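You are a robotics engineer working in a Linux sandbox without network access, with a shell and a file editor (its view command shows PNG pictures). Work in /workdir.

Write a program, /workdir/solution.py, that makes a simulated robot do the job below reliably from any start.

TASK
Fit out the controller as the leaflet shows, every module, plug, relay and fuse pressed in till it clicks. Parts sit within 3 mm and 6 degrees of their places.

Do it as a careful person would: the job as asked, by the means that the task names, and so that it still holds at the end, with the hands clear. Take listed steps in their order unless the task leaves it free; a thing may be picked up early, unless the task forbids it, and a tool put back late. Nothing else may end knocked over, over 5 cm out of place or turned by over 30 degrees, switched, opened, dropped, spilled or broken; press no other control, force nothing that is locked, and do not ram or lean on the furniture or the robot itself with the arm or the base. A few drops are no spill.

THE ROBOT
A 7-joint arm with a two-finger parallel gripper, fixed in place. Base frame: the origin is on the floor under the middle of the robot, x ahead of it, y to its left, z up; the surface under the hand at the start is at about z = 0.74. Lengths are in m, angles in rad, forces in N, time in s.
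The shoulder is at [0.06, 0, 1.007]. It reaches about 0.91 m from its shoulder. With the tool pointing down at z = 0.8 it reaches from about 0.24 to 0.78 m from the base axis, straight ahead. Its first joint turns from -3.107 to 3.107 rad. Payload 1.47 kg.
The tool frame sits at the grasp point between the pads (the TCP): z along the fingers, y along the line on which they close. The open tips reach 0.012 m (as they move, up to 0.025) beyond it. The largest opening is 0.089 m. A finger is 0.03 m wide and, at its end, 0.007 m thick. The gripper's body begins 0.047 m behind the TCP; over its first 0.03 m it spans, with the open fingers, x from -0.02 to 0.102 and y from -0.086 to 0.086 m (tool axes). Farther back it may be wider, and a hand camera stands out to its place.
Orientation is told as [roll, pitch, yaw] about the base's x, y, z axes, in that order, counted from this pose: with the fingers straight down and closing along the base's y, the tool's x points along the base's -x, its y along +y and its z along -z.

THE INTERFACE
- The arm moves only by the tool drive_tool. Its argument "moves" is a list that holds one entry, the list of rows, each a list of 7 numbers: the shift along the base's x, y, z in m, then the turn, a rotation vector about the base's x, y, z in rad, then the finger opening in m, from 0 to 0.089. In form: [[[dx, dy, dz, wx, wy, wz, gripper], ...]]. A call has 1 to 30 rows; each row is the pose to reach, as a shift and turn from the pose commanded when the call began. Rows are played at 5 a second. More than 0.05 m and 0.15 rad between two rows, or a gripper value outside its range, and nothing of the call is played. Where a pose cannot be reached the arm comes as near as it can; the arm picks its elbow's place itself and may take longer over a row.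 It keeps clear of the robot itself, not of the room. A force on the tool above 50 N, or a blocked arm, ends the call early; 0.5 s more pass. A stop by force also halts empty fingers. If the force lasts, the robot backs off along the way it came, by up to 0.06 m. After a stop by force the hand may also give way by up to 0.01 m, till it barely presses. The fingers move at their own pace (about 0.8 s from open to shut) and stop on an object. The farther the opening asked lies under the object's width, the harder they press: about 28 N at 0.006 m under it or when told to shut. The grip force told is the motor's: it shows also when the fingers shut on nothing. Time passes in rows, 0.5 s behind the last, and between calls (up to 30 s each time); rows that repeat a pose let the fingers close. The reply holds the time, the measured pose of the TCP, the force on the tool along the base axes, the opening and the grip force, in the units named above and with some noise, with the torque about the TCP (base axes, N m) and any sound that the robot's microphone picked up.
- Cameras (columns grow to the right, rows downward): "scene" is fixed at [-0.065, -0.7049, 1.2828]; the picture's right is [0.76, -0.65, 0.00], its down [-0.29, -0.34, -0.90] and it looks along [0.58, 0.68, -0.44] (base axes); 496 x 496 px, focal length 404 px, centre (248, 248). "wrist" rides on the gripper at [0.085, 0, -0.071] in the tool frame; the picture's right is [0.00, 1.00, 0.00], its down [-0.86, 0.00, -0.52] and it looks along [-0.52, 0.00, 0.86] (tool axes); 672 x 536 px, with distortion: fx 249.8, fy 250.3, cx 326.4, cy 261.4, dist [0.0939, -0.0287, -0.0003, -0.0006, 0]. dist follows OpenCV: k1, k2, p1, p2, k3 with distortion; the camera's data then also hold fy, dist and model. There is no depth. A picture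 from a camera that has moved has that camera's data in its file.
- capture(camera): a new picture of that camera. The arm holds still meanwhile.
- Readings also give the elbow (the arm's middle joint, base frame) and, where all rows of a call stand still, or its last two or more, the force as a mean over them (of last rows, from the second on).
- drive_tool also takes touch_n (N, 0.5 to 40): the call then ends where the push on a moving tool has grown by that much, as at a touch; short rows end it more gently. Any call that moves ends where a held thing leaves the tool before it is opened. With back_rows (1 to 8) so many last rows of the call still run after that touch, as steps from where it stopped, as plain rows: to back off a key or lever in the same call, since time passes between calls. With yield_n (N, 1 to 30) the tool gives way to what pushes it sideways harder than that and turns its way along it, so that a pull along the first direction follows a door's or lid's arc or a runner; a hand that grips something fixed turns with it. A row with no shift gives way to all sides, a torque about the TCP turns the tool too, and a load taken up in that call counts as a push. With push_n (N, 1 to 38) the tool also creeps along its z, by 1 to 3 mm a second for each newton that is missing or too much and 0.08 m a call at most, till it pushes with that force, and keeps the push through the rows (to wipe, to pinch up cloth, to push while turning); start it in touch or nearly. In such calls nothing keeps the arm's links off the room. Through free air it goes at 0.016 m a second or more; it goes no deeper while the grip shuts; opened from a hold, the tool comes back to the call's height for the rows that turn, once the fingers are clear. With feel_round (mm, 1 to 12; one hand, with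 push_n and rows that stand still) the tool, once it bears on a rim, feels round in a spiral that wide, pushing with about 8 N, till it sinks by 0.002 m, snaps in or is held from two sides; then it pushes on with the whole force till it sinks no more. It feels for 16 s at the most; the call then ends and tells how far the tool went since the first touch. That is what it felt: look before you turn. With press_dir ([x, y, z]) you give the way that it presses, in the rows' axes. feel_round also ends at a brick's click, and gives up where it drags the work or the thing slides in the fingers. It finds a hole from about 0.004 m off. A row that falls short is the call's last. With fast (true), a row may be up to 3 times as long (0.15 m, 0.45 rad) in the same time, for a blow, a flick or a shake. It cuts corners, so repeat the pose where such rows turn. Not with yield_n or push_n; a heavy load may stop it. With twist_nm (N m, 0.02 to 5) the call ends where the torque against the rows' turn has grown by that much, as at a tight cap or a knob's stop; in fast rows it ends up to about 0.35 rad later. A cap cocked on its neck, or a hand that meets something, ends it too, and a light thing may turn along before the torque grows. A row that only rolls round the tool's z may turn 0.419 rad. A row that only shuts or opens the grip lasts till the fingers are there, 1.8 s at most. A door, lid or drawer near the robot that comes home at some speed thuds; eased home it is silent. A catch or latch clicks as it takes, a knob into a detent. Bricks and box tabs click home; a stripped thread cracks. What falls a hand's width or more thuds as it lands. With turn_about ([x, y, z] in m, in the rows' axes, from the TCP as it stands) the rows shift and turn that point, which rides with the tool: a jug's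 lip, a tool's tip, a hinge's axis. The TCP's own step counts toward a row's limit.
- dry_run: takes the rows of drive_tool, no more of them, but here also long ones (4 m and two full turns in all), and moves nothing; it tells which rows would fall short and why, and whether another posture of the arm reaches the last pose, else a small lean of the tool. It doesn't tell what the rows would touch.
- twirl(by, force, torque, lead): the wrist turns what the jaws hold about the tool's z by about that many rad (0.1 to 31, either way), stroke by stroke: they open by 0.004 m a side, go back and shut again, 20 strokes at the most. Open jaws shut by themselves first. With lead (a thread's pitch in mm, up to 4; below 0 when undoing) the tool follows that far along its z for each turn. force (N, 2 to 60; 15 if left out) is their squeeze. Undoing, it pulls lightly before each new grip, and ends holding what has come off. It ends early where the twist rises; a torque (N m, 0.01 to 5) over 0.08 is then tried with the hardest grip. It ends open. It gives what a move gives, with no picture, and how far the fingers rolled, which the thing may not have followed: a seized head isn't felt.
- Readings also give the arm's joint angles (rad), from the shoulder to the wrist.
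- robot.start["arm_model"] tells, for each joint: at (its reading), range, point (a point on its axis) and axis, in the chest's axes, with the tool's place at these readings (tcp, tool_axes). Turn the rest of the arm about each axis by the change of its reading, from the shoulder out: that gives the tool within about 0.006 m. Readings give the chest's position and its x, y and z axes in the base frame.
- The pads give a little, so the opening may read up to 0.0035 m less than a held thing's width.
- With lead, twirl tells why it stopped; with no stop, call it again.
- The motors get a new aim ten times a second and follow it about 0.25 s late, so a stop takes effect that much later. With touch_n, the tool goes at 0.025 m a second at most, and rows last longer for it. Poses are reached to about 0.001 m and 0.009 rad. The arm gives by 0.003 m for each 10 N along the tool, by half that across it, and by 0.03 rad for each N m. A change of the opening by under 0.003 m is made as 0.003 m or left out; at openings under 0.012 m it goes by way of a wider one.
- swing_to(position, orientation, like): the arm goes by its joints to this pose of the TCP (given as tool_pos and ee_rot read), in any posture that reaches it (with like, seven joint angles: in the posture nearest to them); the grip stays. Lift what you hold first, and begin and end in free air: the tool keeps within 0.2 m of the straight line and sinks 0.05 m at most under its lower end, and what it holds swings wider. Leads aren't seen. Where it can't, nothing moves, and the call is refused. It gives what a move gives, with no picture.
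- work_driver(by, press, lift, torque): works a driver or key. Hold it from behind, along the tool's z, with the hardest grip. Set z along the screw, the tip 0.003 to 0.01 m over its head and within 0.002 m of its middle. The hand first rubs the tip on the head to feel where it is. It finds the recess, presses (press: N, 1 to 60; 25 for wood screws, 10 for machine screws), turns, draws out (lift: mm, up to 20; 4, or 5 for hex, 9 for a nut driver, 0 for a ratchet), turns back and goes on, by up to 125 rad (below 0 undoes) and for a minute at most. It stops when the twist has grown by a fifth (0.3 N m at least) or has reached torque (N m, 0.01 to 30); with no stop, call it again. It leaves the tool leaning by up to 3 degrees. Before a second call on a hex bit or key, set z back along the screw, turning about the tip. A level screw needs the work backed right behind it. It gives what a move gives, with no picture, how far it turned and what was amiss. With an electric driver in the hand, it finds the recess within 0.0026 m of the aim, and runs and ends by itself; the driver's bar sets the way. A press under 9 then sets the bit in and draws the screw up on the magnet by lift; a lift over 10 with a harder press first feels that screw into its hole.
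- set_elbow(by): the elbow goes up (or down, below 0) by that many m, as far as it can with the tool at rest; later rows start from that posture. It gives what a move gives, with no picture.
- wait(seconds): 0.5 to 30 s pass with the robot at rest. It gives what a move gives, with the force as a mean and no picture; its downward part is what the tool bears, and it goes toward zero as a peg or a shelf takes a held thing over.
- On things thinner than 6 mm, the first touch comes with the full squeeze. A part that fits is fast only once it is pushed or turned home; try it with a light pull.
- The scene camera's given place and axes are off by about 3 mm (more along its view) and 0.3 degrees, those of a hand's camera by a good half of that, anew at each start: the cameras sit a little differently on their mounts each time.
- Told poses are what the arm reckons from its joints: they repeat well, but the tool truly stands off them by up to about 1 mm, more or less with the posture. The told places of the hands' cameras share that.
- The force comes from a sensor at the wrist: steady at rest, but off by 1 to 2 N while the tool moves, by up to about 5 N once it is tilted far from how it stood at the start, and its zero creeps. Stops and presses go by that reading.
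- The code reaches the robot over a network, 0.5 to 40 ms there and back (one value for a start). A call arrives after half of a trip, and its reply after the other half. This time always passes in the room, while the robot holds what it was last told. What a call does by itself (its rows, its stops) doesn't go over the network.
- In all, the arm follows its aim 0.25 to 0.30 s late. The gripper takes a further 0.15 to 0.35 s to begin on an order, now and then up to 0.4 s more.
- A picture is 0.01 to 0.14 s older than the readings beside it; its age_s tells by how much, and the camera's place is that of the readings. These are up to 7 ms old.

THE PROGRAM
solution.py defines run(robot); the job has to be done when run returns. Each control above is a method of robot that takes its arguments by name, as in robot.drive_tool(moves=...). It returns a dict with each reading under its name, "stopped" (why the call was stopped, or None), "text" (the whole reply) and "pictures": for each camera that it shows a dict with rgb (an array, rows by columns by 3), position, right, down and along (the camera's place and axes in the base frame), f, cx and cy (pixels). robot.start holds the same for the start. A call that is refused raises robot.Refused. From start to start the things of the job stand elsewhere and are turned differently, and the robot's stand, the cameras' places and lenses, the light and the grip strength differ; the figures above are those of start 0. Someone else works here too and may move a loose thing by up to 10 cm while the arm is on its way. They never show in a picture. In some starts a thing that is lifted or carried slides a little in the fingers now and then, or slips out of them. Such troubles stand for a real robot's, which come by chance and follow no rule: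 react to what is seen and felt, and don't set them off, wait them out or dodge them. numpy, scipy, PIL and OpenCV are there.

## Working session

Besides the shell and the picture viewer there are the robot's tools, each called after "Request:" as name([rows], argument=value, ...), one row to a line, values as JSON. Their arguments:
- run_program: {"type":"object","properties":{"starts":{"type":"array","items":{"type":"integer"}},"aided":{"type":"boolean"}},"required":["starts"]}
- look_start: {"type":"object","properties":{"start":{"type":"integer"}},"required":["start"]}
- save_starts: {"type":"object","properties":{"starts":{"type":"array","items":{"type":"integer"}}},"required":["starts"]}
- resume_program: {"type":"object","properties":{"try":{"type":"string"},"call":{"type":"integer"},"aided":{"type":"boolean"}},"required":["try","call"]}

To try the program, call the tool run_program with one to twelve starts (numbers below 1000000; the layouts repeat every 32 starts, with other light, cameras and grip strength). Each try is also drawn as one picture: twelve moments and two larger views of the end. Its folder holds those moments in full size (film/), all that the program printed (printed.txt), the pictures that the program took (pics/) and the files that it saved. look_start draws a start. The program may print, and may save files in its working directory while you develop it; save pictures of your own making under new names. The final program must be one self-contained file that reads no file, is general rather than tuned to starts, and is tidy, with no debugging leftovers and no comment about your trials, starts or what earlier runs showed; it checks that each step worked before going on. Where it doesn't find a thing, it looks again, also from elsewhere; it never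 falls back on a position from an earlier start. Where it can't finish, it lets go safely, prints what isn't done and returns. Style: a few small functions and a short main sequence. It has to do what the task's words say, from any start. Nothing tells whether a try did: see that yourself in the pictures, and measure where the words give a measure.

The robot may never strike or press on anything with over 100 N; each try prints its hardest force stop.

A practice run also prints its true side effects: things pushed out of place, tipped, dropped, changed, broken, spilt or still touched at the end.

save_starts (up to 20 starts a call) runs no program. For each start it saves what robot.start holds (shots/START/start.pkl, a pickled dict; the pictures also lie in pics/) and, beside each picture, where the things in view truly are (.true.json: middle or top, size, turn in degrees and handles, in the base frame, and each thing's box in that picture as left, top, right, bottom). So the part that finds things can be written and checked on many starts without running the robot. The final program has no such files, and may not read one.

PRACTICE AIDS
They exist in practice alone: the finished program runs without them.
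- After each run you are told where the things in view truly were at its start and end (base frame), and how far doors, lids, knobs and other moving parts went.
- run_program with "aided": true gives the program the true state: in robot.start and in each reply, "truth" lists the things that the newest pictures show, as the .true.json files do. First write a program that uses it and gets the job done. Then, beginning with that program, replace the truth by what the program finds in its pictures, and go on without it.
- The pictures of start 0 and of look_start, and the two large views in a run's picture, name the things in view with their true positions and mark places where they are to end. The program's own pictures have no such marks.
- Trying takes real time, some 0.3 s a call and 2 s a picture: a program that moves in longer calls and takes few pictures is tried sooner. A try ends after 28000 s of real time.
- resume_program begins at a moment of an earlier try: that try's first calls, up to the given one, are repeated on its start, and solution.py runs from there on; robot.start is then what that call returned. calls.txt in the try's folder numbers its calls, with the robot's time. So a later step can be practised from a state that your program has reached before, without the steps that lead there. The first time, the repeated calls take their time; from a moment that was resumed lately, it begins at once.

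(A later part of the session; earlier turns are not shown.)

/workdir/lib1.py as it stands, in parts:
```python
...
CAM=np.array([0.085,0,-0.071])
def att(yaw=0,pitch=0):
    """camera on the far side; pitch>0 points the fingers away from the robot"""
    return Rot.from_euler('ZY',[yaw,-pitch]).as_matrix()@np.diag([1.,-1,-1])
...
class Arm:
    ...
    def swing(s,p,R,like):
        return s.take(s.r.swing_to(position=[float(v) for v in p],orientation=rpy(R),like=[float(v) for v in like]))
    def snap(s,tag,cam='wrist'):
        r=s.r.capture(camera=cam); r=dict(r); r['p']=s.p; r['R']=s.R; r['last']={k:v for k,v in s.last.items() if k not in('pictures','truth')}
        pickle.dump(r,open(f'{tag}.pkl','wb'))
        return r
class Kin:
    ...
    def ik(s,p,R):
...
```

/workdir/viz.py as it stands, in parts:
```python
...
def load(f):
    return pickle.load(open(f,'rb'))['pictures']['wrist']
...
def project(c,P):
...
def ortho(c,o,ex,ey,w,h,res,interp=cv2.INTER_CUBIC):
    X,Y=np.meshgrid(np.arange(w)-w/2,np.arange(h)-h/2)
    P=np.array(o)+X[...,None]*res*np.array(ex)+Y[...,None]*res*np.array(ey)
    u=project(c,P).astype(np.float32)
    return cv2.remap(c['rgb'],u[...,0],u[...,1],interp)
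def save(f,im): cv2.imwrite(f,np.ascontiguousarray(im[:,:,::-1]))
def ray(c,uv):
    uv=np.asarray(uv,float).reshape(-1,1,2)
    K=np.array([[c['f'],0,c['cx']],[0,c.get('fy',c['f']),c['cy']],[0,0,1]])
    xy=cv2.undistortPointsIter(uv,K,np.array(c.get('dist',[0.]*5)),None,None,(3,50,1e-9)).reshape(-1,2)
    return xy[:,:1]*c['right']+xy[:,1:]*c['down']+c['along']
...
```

View /workdir/v/a.png

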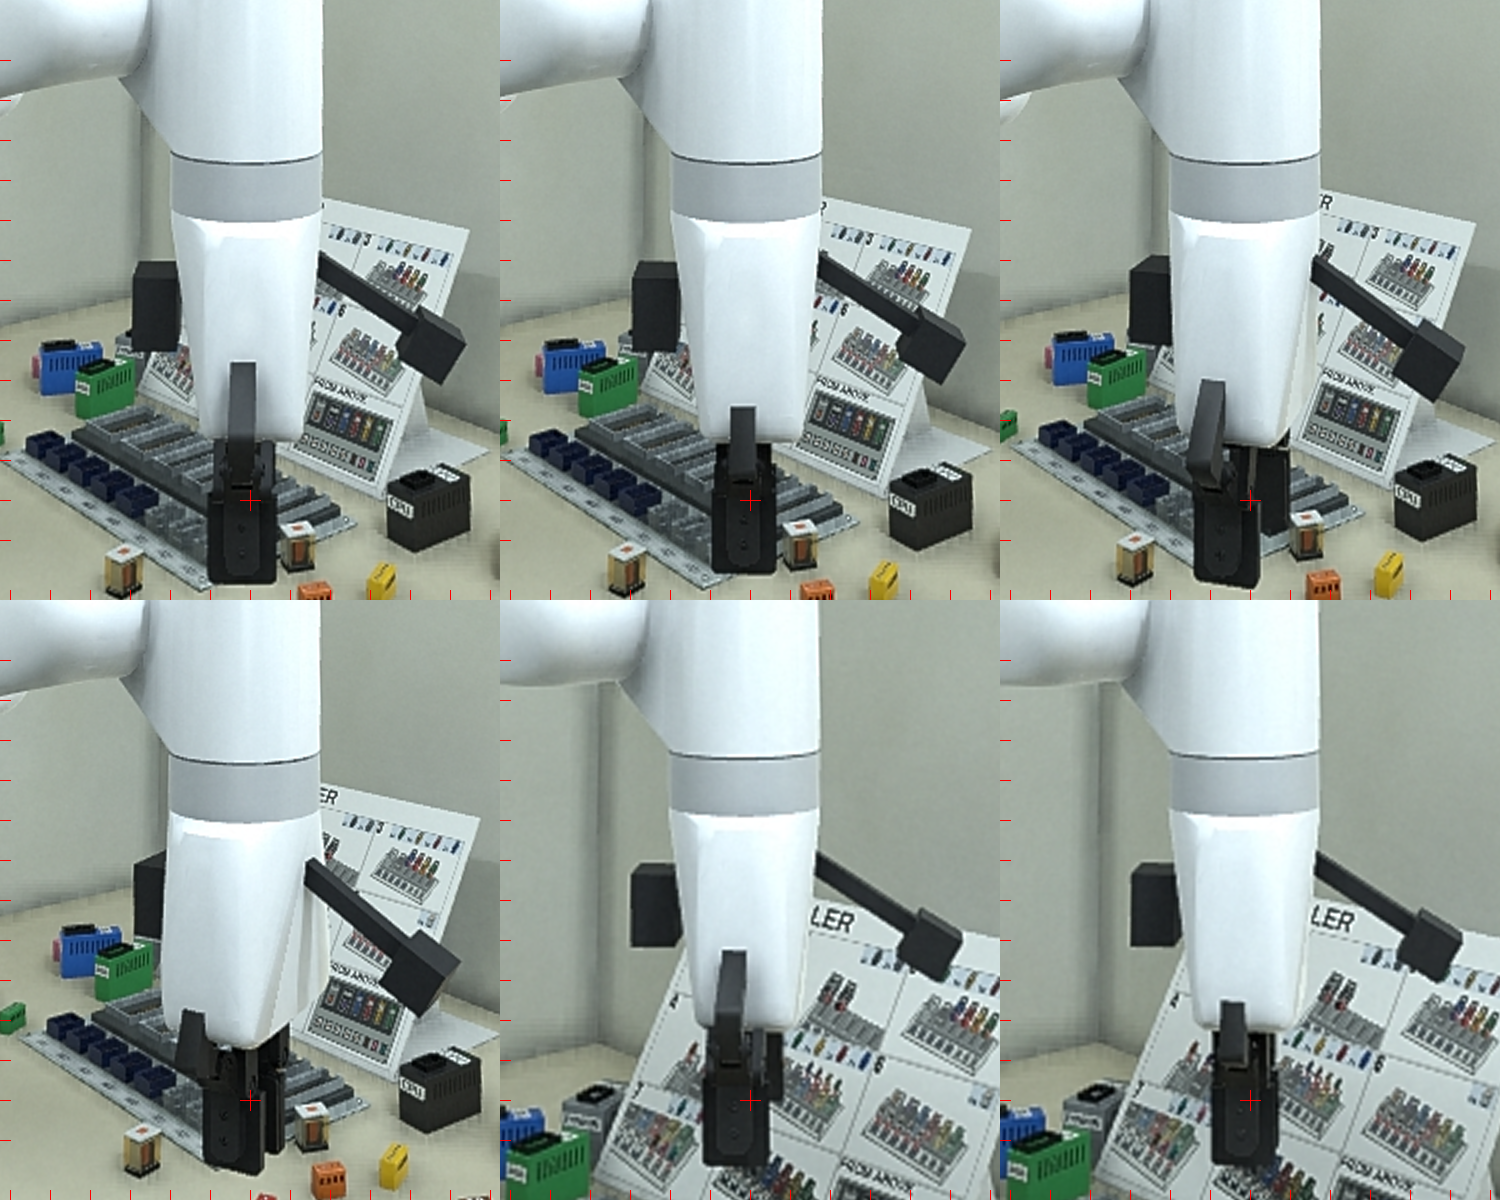

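```bash
cd /workdir; python3 -c "
from viz import *
ims=[];raw=[]
for j in [0,3,4,5]:
    d=pickle.load(open(f'runs/007_start4/w{j}.pkl','rb')); c=d['pictures']['wrist']; R=d['R']
    im=ortho(c,d['p']+R@[0.015,0,-0.015],R[:,1],R[:,2],500,400,0.00025)
    for k in range(-6,7):
        cv2.line(im,(250+k*40,0),(250+k*40,400),(255,0,0) if k==0 else (0,120,255)); cv2.line(im,(0,260+k*40),(500,260+k*40),(255,0,0) if k==0 else (0,120,255))
    ims.append(im); raw.append(cv2.resize(c['rgb'],(500,400)))
save('v/a.png',(255*(np.vstack([np.hstack(ims),np.hstack(raw)])/255)**0.6).astype('uint8'))
"
```

```text
(no output)
```

View /workdir/v/a.png

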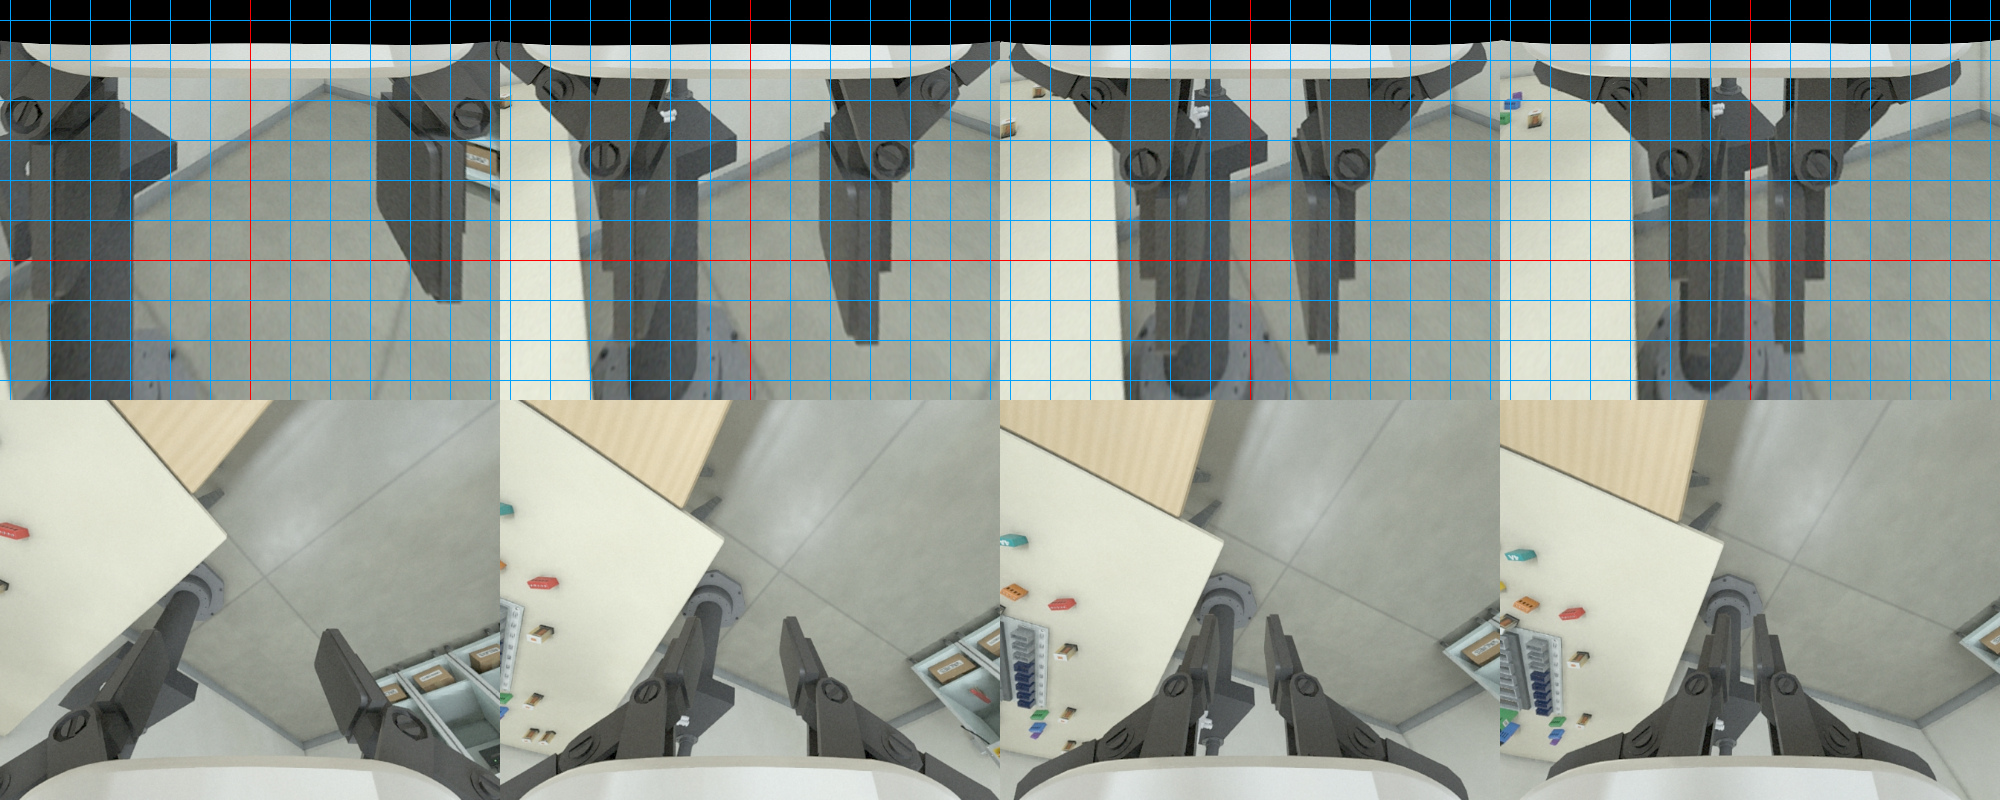

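```bash
cd /workdir; cat > ba.py <<'EOF'
from viz import *
from scipy.optimize import least_squares
from scipy.spatial.transform import Rotation as Rot
from scipy import ndimage as ndi
import sys
np.set_printoptions(precision=2,suppress=True,linewidth=200)
views=[load(f'runs/006_start4/b{i}.pkl') for i in range(18)]
if len(sys.argv)>1: views+=[load(f'runs/005_start4/b{i}.pkl') for i in range(18)]
ys=np.array([0.116,0.046,-0.014,-0.068,-0.122,-0.176])+np.array([0,0,0,0.001,0.002,0.003])*0
def ontoz(c,uv,z):
    d=ray(c,uv); return c['position']+d*((z-c['position'][2])/d[:,2])[:,None]
def blobs(c):
    im=c['rgb'].astype(float); g=(im[...,0]+im[...,1])/2-im[...,2]
    lum=im.mean(2); dark=ndi.grey_opening(lum,size=(7,7))
    top=g-ndi.grey_opening(g,size=(7,7))
    m=(top>22)&(dark<110)&(g>25)
    L,n=ndi.label(m); out=[]
    for i,sl in enumerate(ndi.find_objects(L)):
        k=L[sl]==i+1
        if k.sum()<5 or k.sum()>150: continue
        w=np.minimum(top[sl],45)*k; yy,xx=np.mgrid[sl]
        out.append([(xx*w).sum()/w.sum(),(yy*w).sum()/w.sum()])
    return np.array(out)
if __name__=='__main__':
  import matplotlib; matplotlib.use('Agg'); import matplotlib.pyplot as plt
EOF
sed -i '$d' ba.py; sed -i '$d' ba.py; python3 -c "
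from ba import *
im=np.zeros((2*520,1700,3),np.uint8)
for j,z in enumerate([0.752,0.758]):
  for i,c in enumerate(views):
    P=ontoz(c,blobs(c),z)
    for p in P: cv2.circle(im,(int(850-(p[1]+0.025)*4000) ,int(j*520+ (0.675-p[0])*3300)),1,[int(v) for v in np.random.RandomState(i).randint(80,255,3)],-1)
cv2.imwrite('v/a.png',im)
"
```

```text
(no output)
```

View /workdir/v/a.png

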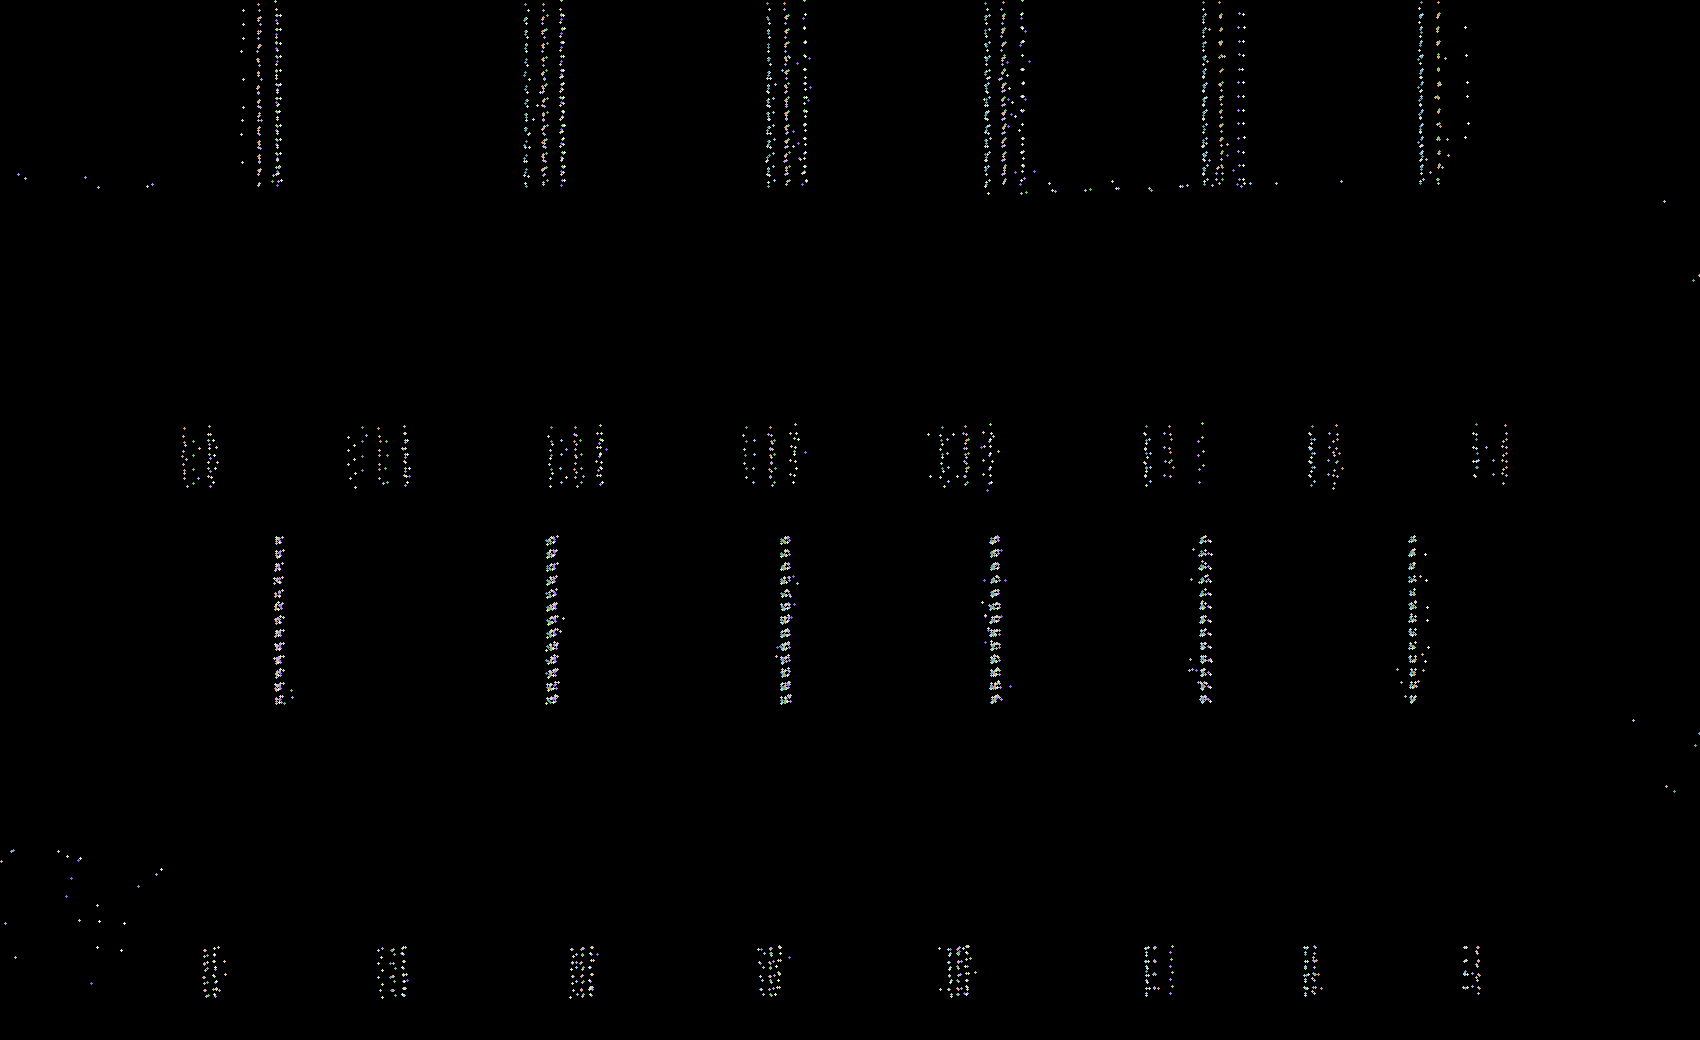

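```bash
cd /workdir; cat >> ba.py <<'EOF'
def adj(c,e):
    M=np.array([c['right'],c['down'],c['along']]).T
    N=M@Rot.from_rotvec(e[3:6]).as_matrix()
    return dict(c,position=c['position']+M@e[:3],right=N[:,0],down=N[:,1],along=N[:,2])
def model(t):
    ys=t[:14]; xs,xr,xf,zs,zr,zf,ps,pr,pf,yaw=t[14:24]; P=[]
    for k in range(14):
        x,z,p,n=(xs,zs,ps,13) if k<6 else (xr,zr,pr,4) if k<11 else (xf,zf,pf,4)
        for i in range(n): P.append([x+(i-(n-1)/2)*p+yaw*ys[k],ys[k],z])
    return np.array(P)
if __name__=='__main__':
    t=np.array([-(u-850)/4000-0.025 for u in [279,551,785,995,1205,1413,208,395,582,770,958,1152,1310,1468]]+[0.645,0.5385,0.5385,0.757,0.762,0.762,0.004,0.004,0.004,0]+[0]*6)
    B=[blobs(c) for c in views]
    for it in range(6):
        obs=[]
        for c,b in zip(views,B):
            u=project(adj(c,t[24:]),model(t)); D=np.linalg.norm(u[:,None]-b[None],axis=2); j=D.argmin(1); ok=(D.min(1)<(3 if it<3 else 1.8))
            ok&=np.linalg.norm(model(t)-c['position'],axis=1)<0.22
            obs.append((np.where(ok)[0],b[j[ok]]))
        def res(t):
            P=model(t); return np.concatenate([(project(adj(c,t[24:]),P[i])-b).ravel() for c,(i,b) in zip(views,obs)]+[t[24:27]/0.003,t[27:]/0.005])
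        r=least_squares(res,t,loss='soft_l1',f_scale=0.4,x_scale=1e-3); t=r.x
    print(len(r.fun),r.fun.std()); print('y',t[:14]*1000,'\n',np.diff(t[:14])*1000); print(t[14:24]*1000); print('cam',t[24:]*1000)
    P=model(t)
    for c,(i,b) in zip(views,obs):
        if len(i)<20: continue
        c=adj(c,t[24:]); r=least_squares(lambda d:(project(c,P[i]+d)-b).ravel(),np.zeros(3),loss='soft_l1',f_scale=0.4,x_scale=1e-3); print(len(i),r.x*1000,round(r.fun.std(),2),end=' | ')
    np.save('cam4.npy',t[24:])
EOF
python3 ba.py; echo; python3 ba.py both
```

```text
2032 0.3081770949334407
y [ 116.29   48.23   -9.86  -61.86 -114.   -166.02  132.27   86.17   40.12   -5.9   -51.91  -99.96 -138.98 -138.98] 
 [-68.07 -58.09 -52.   -52.14 -52.02 298.29 -46.1  -46.05 -46.01 -46.01 -48.04 -39.03   0.  ]
[643.93 538.9  538.93 756.05 758.07 758.19   4.01   4.01   3.98  -0.33]
cam [ 0.96  0.24  3.48  2.6  -0.03  2.45]
51 [ 0.13 -0.03  0.07] 0.17 | 42 [ 0.14 -0.05  0.38] 0.19 | 32 [-0.23  0.08  0.09] 0.35 | 40 [ 0.21 -0.26  0.13] 0.3 | 38 [-0.08  0.03 -0.04] 0.16 | 42 [ 0.09  0.03 -0.17] 0.17 | 76 [-0.    0.05  0.02] 0.2 | 69 [-0.28  0.05  0.12] 0.3 | 59 [ 0.06  0.12 -0.02] 0.29 | 68 [-0.11 -0.09  0.03] 0.19 | 59 [-0.05  0.1  -0.05] 0.13 | 58 [-0.05  0.13 -0.12] 0.18 | 68 [-0.03  0.06 -0.03] 0.15 | 68 [-0.01 -0.13  0.02] 0.15 | 59 [0.03 0.06 0.05] 0.31 | 58 [ 0.02  0.   -0.02] 0.22 | 69 [ 0.09 -0.01 -0.27] 0.18 | 57 [ 0.07 -0.09 -0.09] 0.15 | 
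2934 0.3337567559923291
y [ 116.31   48.24   -9.85  -61.88 -113.95 -165.99  132.26   86.19   40.13   -5.88  -51.9   -99.94 -138.98 -177.98] 
 [-68.07 -58.09 -52.03 -52.07 -52.04 298.25 -46.07 -46.06 -46.01 -46.02 -48.04 -39.03 -39.  ]
[643.91 538.9  538.91 756.15 758.24 758.22   4.     4.     3.99  -0.42]
cam [0.91 0.26 3.37 2.44 0.17 2.31]
51 [ 0.12 -0.03  0.09] 0.17 | 42 [ 0.1  -0.03  0.41] 0.2 | 31 [-0.21  0.09  0.05] 0.24 | 39 [ 0.25 -0.25  0.12] 0.26 | 38 [-0.06  0.03 -0.01] 0.16 | 42 [ 0.13  0.04 -0.15] 0.18 | 76 [-0.03  0.05  0.03] 0.2 | 66 [-0.3   0.07  0.09] 0.29 | 58 [ 0.08  0.14 -0.03] 0.24 | 64 [-0.09 -0.08  0.03] 0.18 | 59 [-0.05  0.09 -0.06] 0.13 | 55 [-0.03  0.15 -0.07] 0.19 | 64 [-0.07  0.05  0.01] 0.16 | 68 [-0.04 -0.13 -0.  ] 0.13 | 56 [0.05 0.06 0.12] 0.29 | 58 [ 0.03  0.01 -0.  ] 0.21 | 65 [ 0.08 -0.03 -0.24] 0.18 | 58 [ 0.08 -0.08 -0.01] 0.14 | 37 [-0.16 -0.19 -0.13] 0.25 | 30 [-0.14 -0.16 -0.01] 0.41 | 55 [ 0.15  0.22 -0.05] 0.32 | 44 [-0.07 -0.03  0.06] 0.37 | 24 [0.01 0.18 0.01] 0.18 | 51 [-0.22 -0.11 -0.34] 0.36 | 42 [0.12 0.36 0.03] 0.26 | 20 [ 0.09  0.08 -0.12] 0.1 | 36 [ 0.02 -0.29 -0.17] 0.25 | 
```

```bash
cd /workdir; cat lib1.py > solution.py; cat >> solution.py <<'EOF'
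np.set_printoptions(precision=3,suppress=True,linewidth=200)
def run(robot):
    a=Arm(robot); k=Kin(robot.start)
    def sw(p,R):
        q=k.ik(np.array(p),R)
        if q is None: print('no ik',p); return
        a.swing(p,R,q)
    def cam(c,yaw,pitch):
        R=att(yaw,pitch); sw(np.array(c)-R@CAM,R)
    cam([0.58,0,1.06],0,0.3); a.snap('o')
    cam([0.74,0,0.98],0,0.6); a.snap('leaf')
    for i,(c,yaw,pitch) in enumerate([([0.68,0.07,0.94],0,0.1),([0.63,0.07,0.93],0,0.45),([0.64,0.11,0.93],0.7,0.1),([0.64,0.0,0.93],-0.7,0.1),
          ([0.64,-0.04,0.93],0.7,0.1),([0.64,-0.15,0.93],-0.7,0.1),([0.63,-0.11,0.93],0,0.45),([0.68,-0.11,0.94],0,0.1)]):
        cam(c,yaw,pitch); a.snap(f'b{i}')
    for i,(x,y) in enumerate([(0.72,-0.22),(0.68,-0.42),(0.5,-0.42),(0.48,-0.16),(0.48,0.14),(0.5,0.38),(0.68,0.38),(0.72,0.2)]):
        cam([x,y,1.02],0.5*np.arctan2(y,x),0.35); a.snap(f's{i}')
EOF
```

```text
(no output)
```

Request:
run_program(starts=[0,1,2,3,5,6,8,12], aided=true)

```text
start 0: the program ran to its end; ended at 35 s after 36 calls; force stops 0; side effects: none; picture: runs/008_start0/film.png
truly, at the start (base frame, m): grey power module middle [0.785, 0.338, 0.771], turned -91.0 degrees; orange supply plug middle [0.478, -0.186, 0.753], turned -91.0 degrees; black processor module middle [0.699, -0.285, 0.771], turned -90.0 degrees; purple memory key middle [0.706, 0.266, 0.753], turned -99.0 degrees; blue input module middle [0.672, 0.306, 0.771], turned -92.0 degrees; blue terminal plug middle [0.696, 0.222, 0.753], turned -125.0 degrees; red output module middle [0.798, -0.362, 0.771], turned -91.0 degrees; red terminal plug middle [0.507, -0.367, 0.753], turned -101.0 degrees; yellow analogue module middle [0.686, -0.377, 0.771],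 turned -116.0 degrees; yellow terminal plug middle [0.601, -0.318, 0.753], turned -91.0 degrees; green bus module middle [0.794, 0.173, 0.771], turned -78.0 degrees; green terminal plug middle [0.636, 0.207, 0.753], turned -81.0 degrees; plug-in relay middle [0.439, 0.342, 0.758], turned -84.0 degrees; plug-in relay middle [0.382, -0.245, 0.758], turned -47.0 degrees; plug-in relay middle [0.426, 0.237, 0.758], turned -98.0 degrees; plug-in relay middle [0.399, -0.338, 0.758], turned -70.0 degrees
truly, at the end (base frame, m): grey power module middle [0.785, 0.338, 0.771], turned -91.0 degrees; orange supply plug middle [0.478, -0.186, 0.753], turned -91.0 degrees; black processor module middle [0.699, -0.285, 0.771], turned -90.0 degrees; purple memory key middle [0.706, 0.266, 0.753], turned -99.0 degrees; blue input module middle [0.672, 0.306, 0.771], turned -92.0 degrees; blue terminal plug middle [0.696, 0.222, 0.753], turned -125.0 degrees; red output module middle [0.798, -0.362, 0.771], turned -91.0 degrees; red terminal plug middle [0.507, -0.367, 0.753], turned -101.0 degrees; yellow analogue module middle [0.686, -0.377, 0.771], turned -116.0 degrees; yellow terminal plug middle [0.601, -0.318, 0.753], turned -91.0 degrees; green bus module middle [0.794, 0.173, 0.771], turned -78.0 degrees; green terminal plug middle [0.636, 0.207, 0.753], turned -81.0 degrees; plug-in relay middle [0.439, 0.342, 0.758], turned -84.0 degrees; plug-in relay middle [0.382, -0.245, 0.758], turned -47.0 degrees; plug-in relay middle [0.426, 0.237, 0.758], turned -98.0 degrees; plug-in relay middle [0.399, -0.338, 0.758], turned -70.0 degrees

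start 1: the program ran to its end; ended at 38 s after 36 calls; force stops 0; side effects: none; picture: runs/008_start1/film.png
truly, at the start (base frame, m): grey power module middle [0.786, 0.333, 0.771], turned -66.0 degrees; orange supply plug middle [0.516, -0.227, 0.753], turned -77.0 degrees; black processor module middle [0.727, -0.252, 0.771], turned -115.0 degrees; purple memory key middle [0.473, 0.427, 0.753], turned -109.0 degrees; blue input module middle [0.659, 0.352, 0.771], turned -80.0 degrees; blue terminal plug middle [0.565, 0.309, 0.753], turned -84.0 degrees; red output module middle [0.788, -0.349, 0.771], turned -75.0 degrees; red terminal plug middle [0.463, -0.27, 0.753], turned -102.0 degrees; yellow analogue module middle [0.678, -0.379, 0.771], turned -107.0 degrees; yellow terminal plug middle [0.589, -0.335, 0.753], turned -114.0 degrees; green bus module middle [0.66, 0.215, 0.771], turned -76.0 degrees; green terminal plug middle [0.574, 0.232, 0.753], turned -59.0 degrees; plug-in relay middle [0.413, 0.32, 0.758], turned -84.0 degrees; plug-in relay middle [0.394, -0.168, 0.758], turned -114.0 degrees; plug-in relay middle [0.405, 0.258, 0.758], turned -86.0 degrees; plug-in relay middle [0.366, -0.239, 0.758], turned -54.0 degrees
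truly, at the end (base frame, m): grey power module middle [0.786, 0.333, 0.771], turned -66.0 degrees; orange supply plug middle [0.516, -0.227, 0.753], turned -77.0 degrees; black processor module middle [0.727, -0.252, 0.771], turned -115.0 degrees; purple memory key middle [0.473, 0.427, 0.753], turned -109.0 degrees; blue input module middle [0.659, 0.352, 0.771], turned -80.0 degrees; blue terminal plug middle [0.565, 0.309, 0.753], turned -84.0 degrees; red output module middle [0.788, -0.349, 0.771], turned -75.0 degrees; red terminal plug middle [0.463, -0.27, 0.753], turned -102.0 degrees; yellow analogue module middle [0.678, -0.379, 0.771], turned -107.0 degrees; yellow terminal plug middle [0.589, -0.335, 0.753], turned -114.0 degrees; green bus module middle [0.66, 0.215, 0.771], turned -76.0 degrees; green terminal plug middle [0.574, 0.232, 0.753], turned -59.0 degrees; plug-in relay middle [0.413, 0.32, 0.758], turned -84.0 degrees; plug-in relay middle [0.394, -0.168, 0.758], turned -114.0 degrees; plug-in relay middle [0.405, 0.258, 0.758], turned -86.0 degrees; plug-in relay middle [0.366, -0.239, 0.758], turned -54.0 degrees

start 2: the program ran to its end; ended at 35 s after 36 calls; force stops 0; side effects: none; picture: runs/008_start2/film.png
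truly, at the start (base frame, m): grey power module middle [0.688, 0.385, 0.771], turned -113.0 degrees; orange supply plug middle [0.617, -0.238, 0.753], turned -81.0 degrees; black processor module middle [0.772, -0.241, 0.771], turned -69.0 degrees; purple memory key middle [0.471, 0.426, 0.753], turned -77.0 degrees; blue input module middle [0.681, 0.293, 0.771], turned -98.0 degrees; blue terminal plug middle [0.461, 0.186, 0.753], turned -114.0 degrees; red output module middle [0.647, -0.429, 0.771], turned -88.0 degrees; red terminal plug middle [0.441, -0.258, 0.753], turned -89.0 degrees; yellow analogue module middle [0.672, -0.355, 0.771], turned -79.0 degrees; yellow terminal plug middle [0.595, -0.373, 0.753], turned -89.0 degrees; green bus module middle [0.656, 0.229, 0.771], turned -107.0 degrees; green terminal plug middle [0.546, 0.209, 0.753], turned -104.0 degrees; plug-in relay middle [0.425, 0.392, 0.758], turned -105.0 degrees; plug-in relay middle [0.417, -0.203, 0.758], turned -57.0 degrees; plug-in relay middle [0.369, 0.174, 0.758], turned -71.0 degrees; plug-in relay middle [0.399, -0.329, 0.758], turned -70.0 degrees
truly, at the end (base frame, m): grey power module middle [0.688, 0.385, 0.771], turned -113.0 degrees; orange supply plug middle [0.617, -0.238, 0.753], turned -81.0 degrees; black processor module middle [0.772, -0.241, 0.771], turned -69.0 degrees; purple memory key middle [0.471, 0.426, 0.753], turned -77.0 degrees; blue input module middle [0.681, 0.293, 0.771], turned -98.0 degrees; blue terminal plug middle [0.461, 0.186, 0.753], turned -114.0 degrees; red output module middle [0.647, -0.429, 0.771], turned -88.0 degrees; red terminal plug middle [0.441, -0.258, 0.753], turned -89.0 degrees; yellow analogue module middle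 [0.672, -0.355, 0.771], turned -79.0 degrees; yellow terminal plug middle [0.595, -0.373, 0.753], turned -89.0 degrees; green bus module middle [0.656, 0.229, 0.771], turned -107.0 degrees; green terminal plug middle [0.546, 0.209, 0.753], turned -104.0 degrees; plug-in relay middle [0.425, 0.392, 0.758], turned -105.0 degrees; plug-in relay middle [0.417, -0.203, 0.758], turned -57.0 degrees; plug-in relay middle [0.369, 0.174, 0.758], turned -71.0 degrees; plug-in relay middle [0.399, -0.329, 0.758], turned -70.0 degrees

start 3: the program ran to its end; ended at 35 s after 36 calls; force stops 0; side effects: none; picture: runs/008_start3/film.png
truly, at the start (base frame, m): grey power module middle [0.793, 0.364, 0.771], turned -70.0 degrees; orange supply plug middle [0.474, -0.224, 0.753], turned -87.0 degrees; black processor module middle [0.679, -0.231, 0.771], turned -90.0 degrees; purple memory key middle [0.524, 0.431, 0.753], turned -99.0 degrees; blue input module middle [0.671, 0.362, 0.771], turned -61.0 degrees; blue terminal plug middle [0.458, 0.287, 0.753], turned -96.0 degrees; red output module middle [0.789, -0.426, 0.771], turned -126.0 degrees; red terminal plug middle [0.669, -0.329, 0.753], turned -89.0 degrees; yellow analogue module middle [0.751, -0.336, 0.771], turned -55.0 degrees; yellow terminal plug middle [0.492, -0.272, 0.753], turned -91.0 degrees; green bus module middle [0.695, 0.229, 0.771], turned -112.0 degrees; green terminal plug middle [0.591, 0.22, 0.753], turned -112.0 degrees; plug-in relay middle [0.412, 0.339, 0.758], turned -123.0 degrees; plug-in relay middle [0.465, -0.179, 0.758], turned -58.0 degrees; plug-in relay middle [0.418, 0.239, 0.758], turned -114.0 degrees; plug-in relay middle [0.475, -0.33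, 0.758], turned -112.0 degrees
truly, at the end (base frame, m): grey power module middle [0.793, 0.364, 0.771], turned -70.0 degrees; orange supply plug middle [0.474, -0.224, 0.753], turned -87.0 degrees; black processor module middle [0.679, -0.231, 0.771], turned -90.0 degrees; purple memory key middle [0.524, 0.431, 0.753], turned -99.0 degrees; blue input module middle [0.671, 0.362, 0.771], turned -61.0 degrees; blue terminal plug middle [0.458, 0.287, 0.753], turned -96.0 degrees; red output module middle [0.789, -0.426, 0.771], turned -126.0 degrees; red terminal plug middle [0.669, -0.329, 0.753], turned -89.0 degrees; yellow analogue module middle [0.751, -0.336, 0.771], turned -55.0 degrees; yellow terminal plug middle [0.492, -0.272, 0.753], turned -91.0 degrees; green bus module middle [0.695, 0.229, 0.771], turned -112.0 degrees; green terminal plug middle [0.591, 0.22, 0.753], turned -112.0 degrees; plug-in relay middle [0.412, 0.339, 0.758], turned -123.0 degrees; plug-in relay middle [0.465, -0.179, 0.758], turned -58.0 degrees; plug-in relay middle [0.418, 0.239, 0.758], turned -114.0 degrees; plug-in relay middle [0.475, -0.33, 0.758], turned -112.0 degrees

start 5: the program ran to its end; ended at 35 s after 36 calls; force stops 0; side effects: none; picture: runs/008_start5/film.png
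truly, at the start (base frame, m): grey power module middle [0.735, 0.401, 0.771], turned -96.0 degrees; orange supply plug middle [0.48, -0.157, 0.753], turned -58.0 degrees; black processor module middle [0.677, -0.246, 0.771], turned -87.0 degrees; purple memory key middle [0.525, 0.434, 0.753], turned -120.0 degrees; blue input module middle [0.78, 0.235, 0.771], turned -86.0 degrees; blue terminal plug middle [0.513, 0.248, 0.753], turned -124.0 degrees; red output module middle [0.777, -0.44, 0.771], turned -49.0 degrees; red terminal plug middle [0.587, -0.399, 0.753], turned -101.0 degrees; yellow analogue module middle [0.674, -0.307, 0.771], turned -100.0 degrees; yellow terminal plug middle [0.446, -0.326, 0.753], turned -117.0 degrees; green bus module middle [0.674, 0.219, 0.771], turned -90.0 degrees; green terminal plug middle [0.595, 0.255, 0.753], turned -127.0 degrees; plug-in relay middle [0.398, 0.355, 0.758], turned -91.0 degrees; plug-in relay middle [0.444, -0.206, 0.758], turned -89.0 degrees; plug-in relay middle [0.458, 0.329, 0.758], turned -107.0 degrees; plug-in relay middle [0.639, -0.4, 0.758], turned -119.0 degrees
truly, at the end (base frame, m): grey power module middle [0.735, 0.401, 0.771], turned -96.0 degrees; orange supply plug middle [0.48, -0.157, 0.753], turned -58.0 degrees; black processor module middle [0.677, -0.246, 0.771], turned -87.0 degrees; purple memory key middle [0.525, 0.434, 0.753], turned -120.0 degrees; blue input module middle [0.78, 0.235, 0.771], turned -86.0 degrees; blue terminal plug middle [0.513, 0.248, 0.753], turned -124.0 degrees; red output module middle [0.777, -0.44, 0.771], turned -49.0 degrees; red terminal plug middle [0.587, -0.399, 0.753], turned -101.0 degrees; yellow analogue module middle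 [0.674, -0.307, 0.771], turned -100.0 degrees; yellow terminal plug middle [0.446, -0.326, 0.753], turned -117.0 degrees; green bus module middle [0.674, 0.219, 0.771], turned -90.0 degrees; green terminal plug middle [0.595, 0.255, 0.753], turned -127.0 degrees; plug-in relay middle [0.398, 0.355, 0.758], turned -91.0 degrees; plug-in relay middle [0.444, -0.206, 0.758], turned -89.0 degrees; plug-in relay middle [0.458, 0.329, 0.758], turned -107.0 degrees; plug-in relay middle [0.639, -0.4, 0.758], turned -119.0 degrees

start 6: the program ran to its end; ended at 36 s after 36 calls; force stops 0; side effects: none; picture: runs/008_start6/film.png
truly, at the start (base frame, m): grey power module middle [0.812, 0.338, 0.771], turned -46.0 degrees; orange supply plug middle [0.463, -0.27, 0.753], turned -84.0 degrees; black processor module middle [0.675, -0.254, 0.771], turned -121.0 degrees; purple memory key middle [0.544, 0.452, 0.753], turned -116.0 degrees; blue input module middle [0.678, 0.319, 0.771], turned -102.0 degrees; blue terminal plug middle [0.505, 0.303, 0.753], turned -113.0 degrees; red output module middle [0.663, -0.48, 0.771], turned -92.0 degrees; red terminal plug middle [0.448, -0.341, 0.753], turned -125.0 degrees; yellow analogue module middle [0.711, -0.386, 0.771], turned -102.0 degrees; yellow terminal plug middle [0.653, -0.324, 0.753], turned -113.0 degrees; green bus module middle [0.67, 0.208, 0.771], turned -66.0 degrees; green terminal plug middle [0.526, 0.213, 0.753], turned -72.0 degrees; plug-in relay middle [0.408, 0.381, 0.758], turned -69.0 degrees; plug-in relay middle [0.465, -0.157, 0.758], turned -106.0 degrees; plug-in relay middle [0.4, 0.191, 0.758], turned -91.0 degrees; plug-in relay middle [0.626, -0.374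, 0.758], turned -90.0 degrees
truly, at the end (base frame, m): grey power module middle [0.812, 0.338, 0.771], turned -46.0 degrees; orange supply plug middle [0.463, -0.27, 0.753], turned -84.0 degrees; black processor module middle [0.675, -0.254, 0.771], turned -121.0 degrees; purple memory key middle [0.544, 0.452, 0.753], turned -116.0 degrees; blue input module middle [0.678, 0.319, 0.771], turned -102.0 degrees; blue terminal plug middle [0.505, 0.303, 0.753], turned -113.0 degrees; red output module middle [0.663, -0.48, 0.771], turned -92.0 degrees; red terminal plug middle [0.448, -0.341, 0.753], turned -125.0 degrees; yellow analogue module middle [0.711, -0.386, 0.771], turned -102.0 degrees; yellow terminal plug middle [0.653, -0.324, 0.753], turned -113.0 degrees; green bus module middle [0.67, 0.208, 0.771], turned -66.0 degrees; green terminal plug middle [0.526, 0.213, 0.753], turned -72.0 degrees; plug-in relay middle [0.408, 0.381, 0.758], turned -69.0 degrees; plug-in relay middle [0.465, -0.157, 0.758], turned -106.0 degrees; plug-in relay middle [0.4, 0.191, 0.758], turned -91.0 degrees; plug-in relay middle [0.626, -0.374, 0.758], turned -90.0 degrees

start 8: the program ran to its end; ended at 35 s after 36 calls; force stops 0; side effects: none; picture: runs/008_start8/film.png
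truly, at the start (base frame, m): grey power module middle [0.702, 0.368, 0.771], turned -88.0 degrees; orange supply plug middle [0.555, -0.245, 0.753], turned -93.0 degrees; black processor module middle [0.758, -0.266, 0.771], turned -56.0 degrees; purple memory key middle [0.497, 0.421, 0.753], turned -116.0 degrees; blue input module middle [0.674, 0.294, 0.771], turned -102.0 degrees; blue terminal plug middle [0.464, 0.248, 0.753], turned -67.0 degrees; red output module middle [0.781, -0.428, 0.771], turned -49.0 degrees; red terminal plug middle [0.636, -0.418, 0.753], turned -84.0 degrees; yellow analogue module middle [0.674, -0.356, 0.771], turned -71.0 degrees; yellow terminal plug middle [0.46, -0.2, 0.753], turned -119.0 degrees; green bus module middle [0.654, 0.193, 0.771], turned -79.0 degrees; green terminal plug middle [0.574, 0.26, 0.753], turned -52.0 degrees; plug-in relay middle [0.45, 0.341, 0.758], turned -57.0 degrees; plug-in relay middle [0.466, -0.272, 0.758], turned -116.0 degrees; plug-in relay middle [0.471, 0.18, 0.758], turned -48.0 degrees; plug-in relay middle [0.395, -0.236, 0.758], turned -76.0 degrees
truly, at the end (base frame, m): grey power module middle [0.702, 0.368, 0.771], turned -88.0 degrees; orange supply plug middle [0.555, -0.245, 0.753], turned -93.0 degrees; black processor module middle [0.758, -0.266, 0.771], turned -56.0 degrees; purple memory key middle [0.497, 0.421, 0.753], turned -116.0 degrees; blue input module middle [0.674, 0.294, 0.771], turned -102.0 degrees; blue terminal plug middle [0.464, 0.248, 0.753], turned -67.0 degrees; red output module middle [0.781, -0.428, 0.771], turned -49.0 degrees; red terminal plug middle [0.636, -0.418, 0.753], turned -84.0 degrees; yellow analogue module middle [0.674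, -0.356, 0.771], turned -71.0 degrees; yellow terminal plug middle [0.46, -0.2, 0.753], turned -119.0 degrees; green bus module middle [0.654, 0.193, 0.771], turned -79.0 degrees; green terminal plug middle [0.574, 0.26, 0.753], turned -52.0 degrees; plug-in relay middle [0.45, 0.341, 0.758], turned -57.0 degrees; plug-in relay middle [0.466, -0.272, 0.758], turned -116.0 degrees; plug-in relay middle [0.471, 0.18, 0.758], turned -48.0 degrees; plug-in relay middle [0.395, -0.236, 0.758], turned -76.0 degrees

start 12: the program ran to its end; ended at 35 s after 36 calls; force stops 0; side effects: none; picture: runs/008_start12/film.png
truly, at the start (base frame, m): grey power module middle [0.755, 0.391, 0.771], turned -75.0 degrees; orange supply plug middle [0.48, -0.142, 0.753], turned -61.0 degrees; black processor module middle [0.71, -0.228, 0.771], turned -68.0 degrees; purple memory key middle [0.554, 0.383, 0.753], turned -111.0 degrees; blue input module middle [0.801, 0.262, 0.771], turned -82.0 degrees; blue terminal plug middle [0.522, 0.241, 0.753], turned -69.0 degrees; red output module middle [0.715, -0.423, 0.771], turned -64.0 degrees; red terminal plug middle [0.522, -0.333, 0.753], turned -79.0 degrees; yellow analogue module middle [0.659, -0.341, 0.771], turned -100.0 degrees; yellow terminal plug middle [0.471, -0.221, 0.753], turned -79.0 degrees; green bus module middle [0.69, 0.222, 0.771], turned -88.0 degrees; green terminal plug middle [0.475, 0.123, 0.753], turned -117.0 degrees; plug-in relay middle [0.448, 0.259, 0.758], turned -130.0 degrees; plug-in relay middle [0.414, -0.178, 0.758], turned -58.0 degrees; plug-in relay middle [0.635, 0.288, 0.758], turned -51.0 degrees; plug-in relay middle [0.39, -0.256, 0.758], turned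 -116.0 degrees
truly, at the end (base frame, m): grey power module middle [0.755, 0.391, 0.771], turned -75.0 degrees; orange supply plug middle [0.48, -0.142, 0.753], turned -61.0 degrees; black processor module middle [0.71, -0.228, 0.771], turned -68.0 degrees; purple memory key middle [0.554, 0.383, 0.753], turned -111.0 degrees; blue input module middle [0.801, 0.262, 0.771], turned -82.0 degrees; blue terminal plug middle [0.522, 0.241, 0.753], turned -69.0 degrees; red output module middle [0.715, -0.423, 0.771], turned -64.0 degrees; red terminal plug middle [0.522, -0.333, 0.753], turned -79.0 degrees; yellow analogue module middle [0.659, -0.341, 0.771], turned -100.0 degrees; yellow terminal plug middle [0.471, -0.221, 0.753], turned -79.0 degrees; green bus module middle [0.69, 0.222, 0.771], turned -88.0 degrees; green terminal plug middle [0.475, 0.123, 0.753], turned -117.0 degrees; plug-in relay middle [0.448, 0.259, 0.758], turned -130.0 degrees; plug-in relay middle [0.414, -0.178, 0.758], turned -58.0 degrees; plug-in relay middle [0.635, 0.288, 0.758], turned -51.0 degrees; plug-in relay middle [0.39, -0.256, 0.758], turned -116.0 degrees
```

```bash
ls /workdir/runs
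```

```text
002_start1
003_start4
004_start4
005_start4
006_start4
007_start4
008_start0
008_start1
008_start12
008_start2
008_start3
008_start5
008_start6
008_start8
```

```bash
cd /workdir; python3 -c "
from viz import *
S=[0,1,2,3,5,6,8,12]
ims=[load(f'runs/008_start{s}/o.pkl')['rgb'][:400:] for s in S]
ims=[cv2.resize(i,None,fx=0.72,fy=0.72,interpolation=cv2.INTER_AREA) for i in ims]
A=np.vstack([np.hstack(ims[:4]),np.hstack(ims[4:])])
ims=[]
for s in S:
    c=pickle.load(open(f'shots/{s}/start.pkl','rb'))['pictures']['scene']
    ims.append(ortho(load(f'runs/008_start{s}/leaf.pkl'),[0.66,0,0.757],[0,-1,0],[-1,0,0],484,200,0.001))
B=np.vstack([np.hstack(ims[:4]),np.hstack(ims[4:])])
save('v/a.png',np.vstack([A,B]))
"
```

```text
(no output)
```

View /workdir/v/a.png

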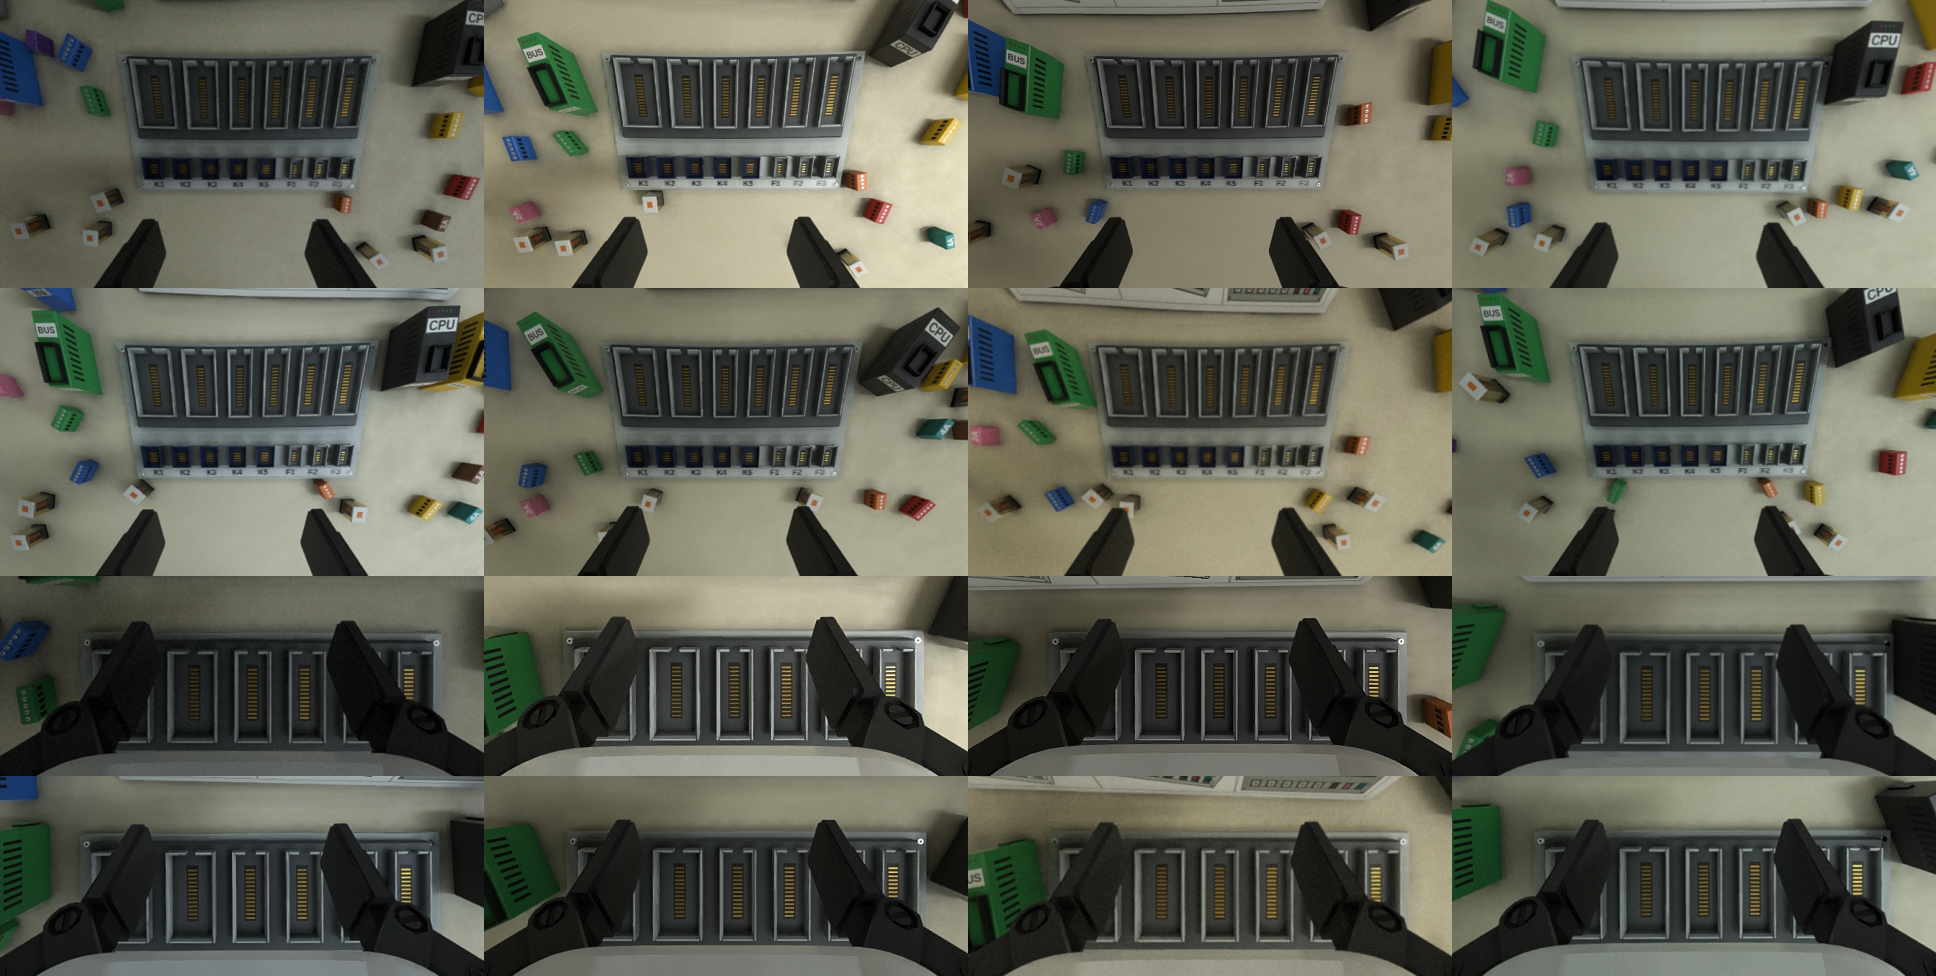

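```bash
cd /workdir; python3 -c "
from viz import *
ims=[load(f'runs/008_start{s}/s{i}.pkl')['rgb'][:440:] for s,i in [(0,7),(0,0),(0,6),(8,7),(8,0),(8,5)]]
save('v/a.png',np.vstack([np.hstack(ims[:3]),np.hstack(ims[3:])]))
"
```

```text
(no output)
```

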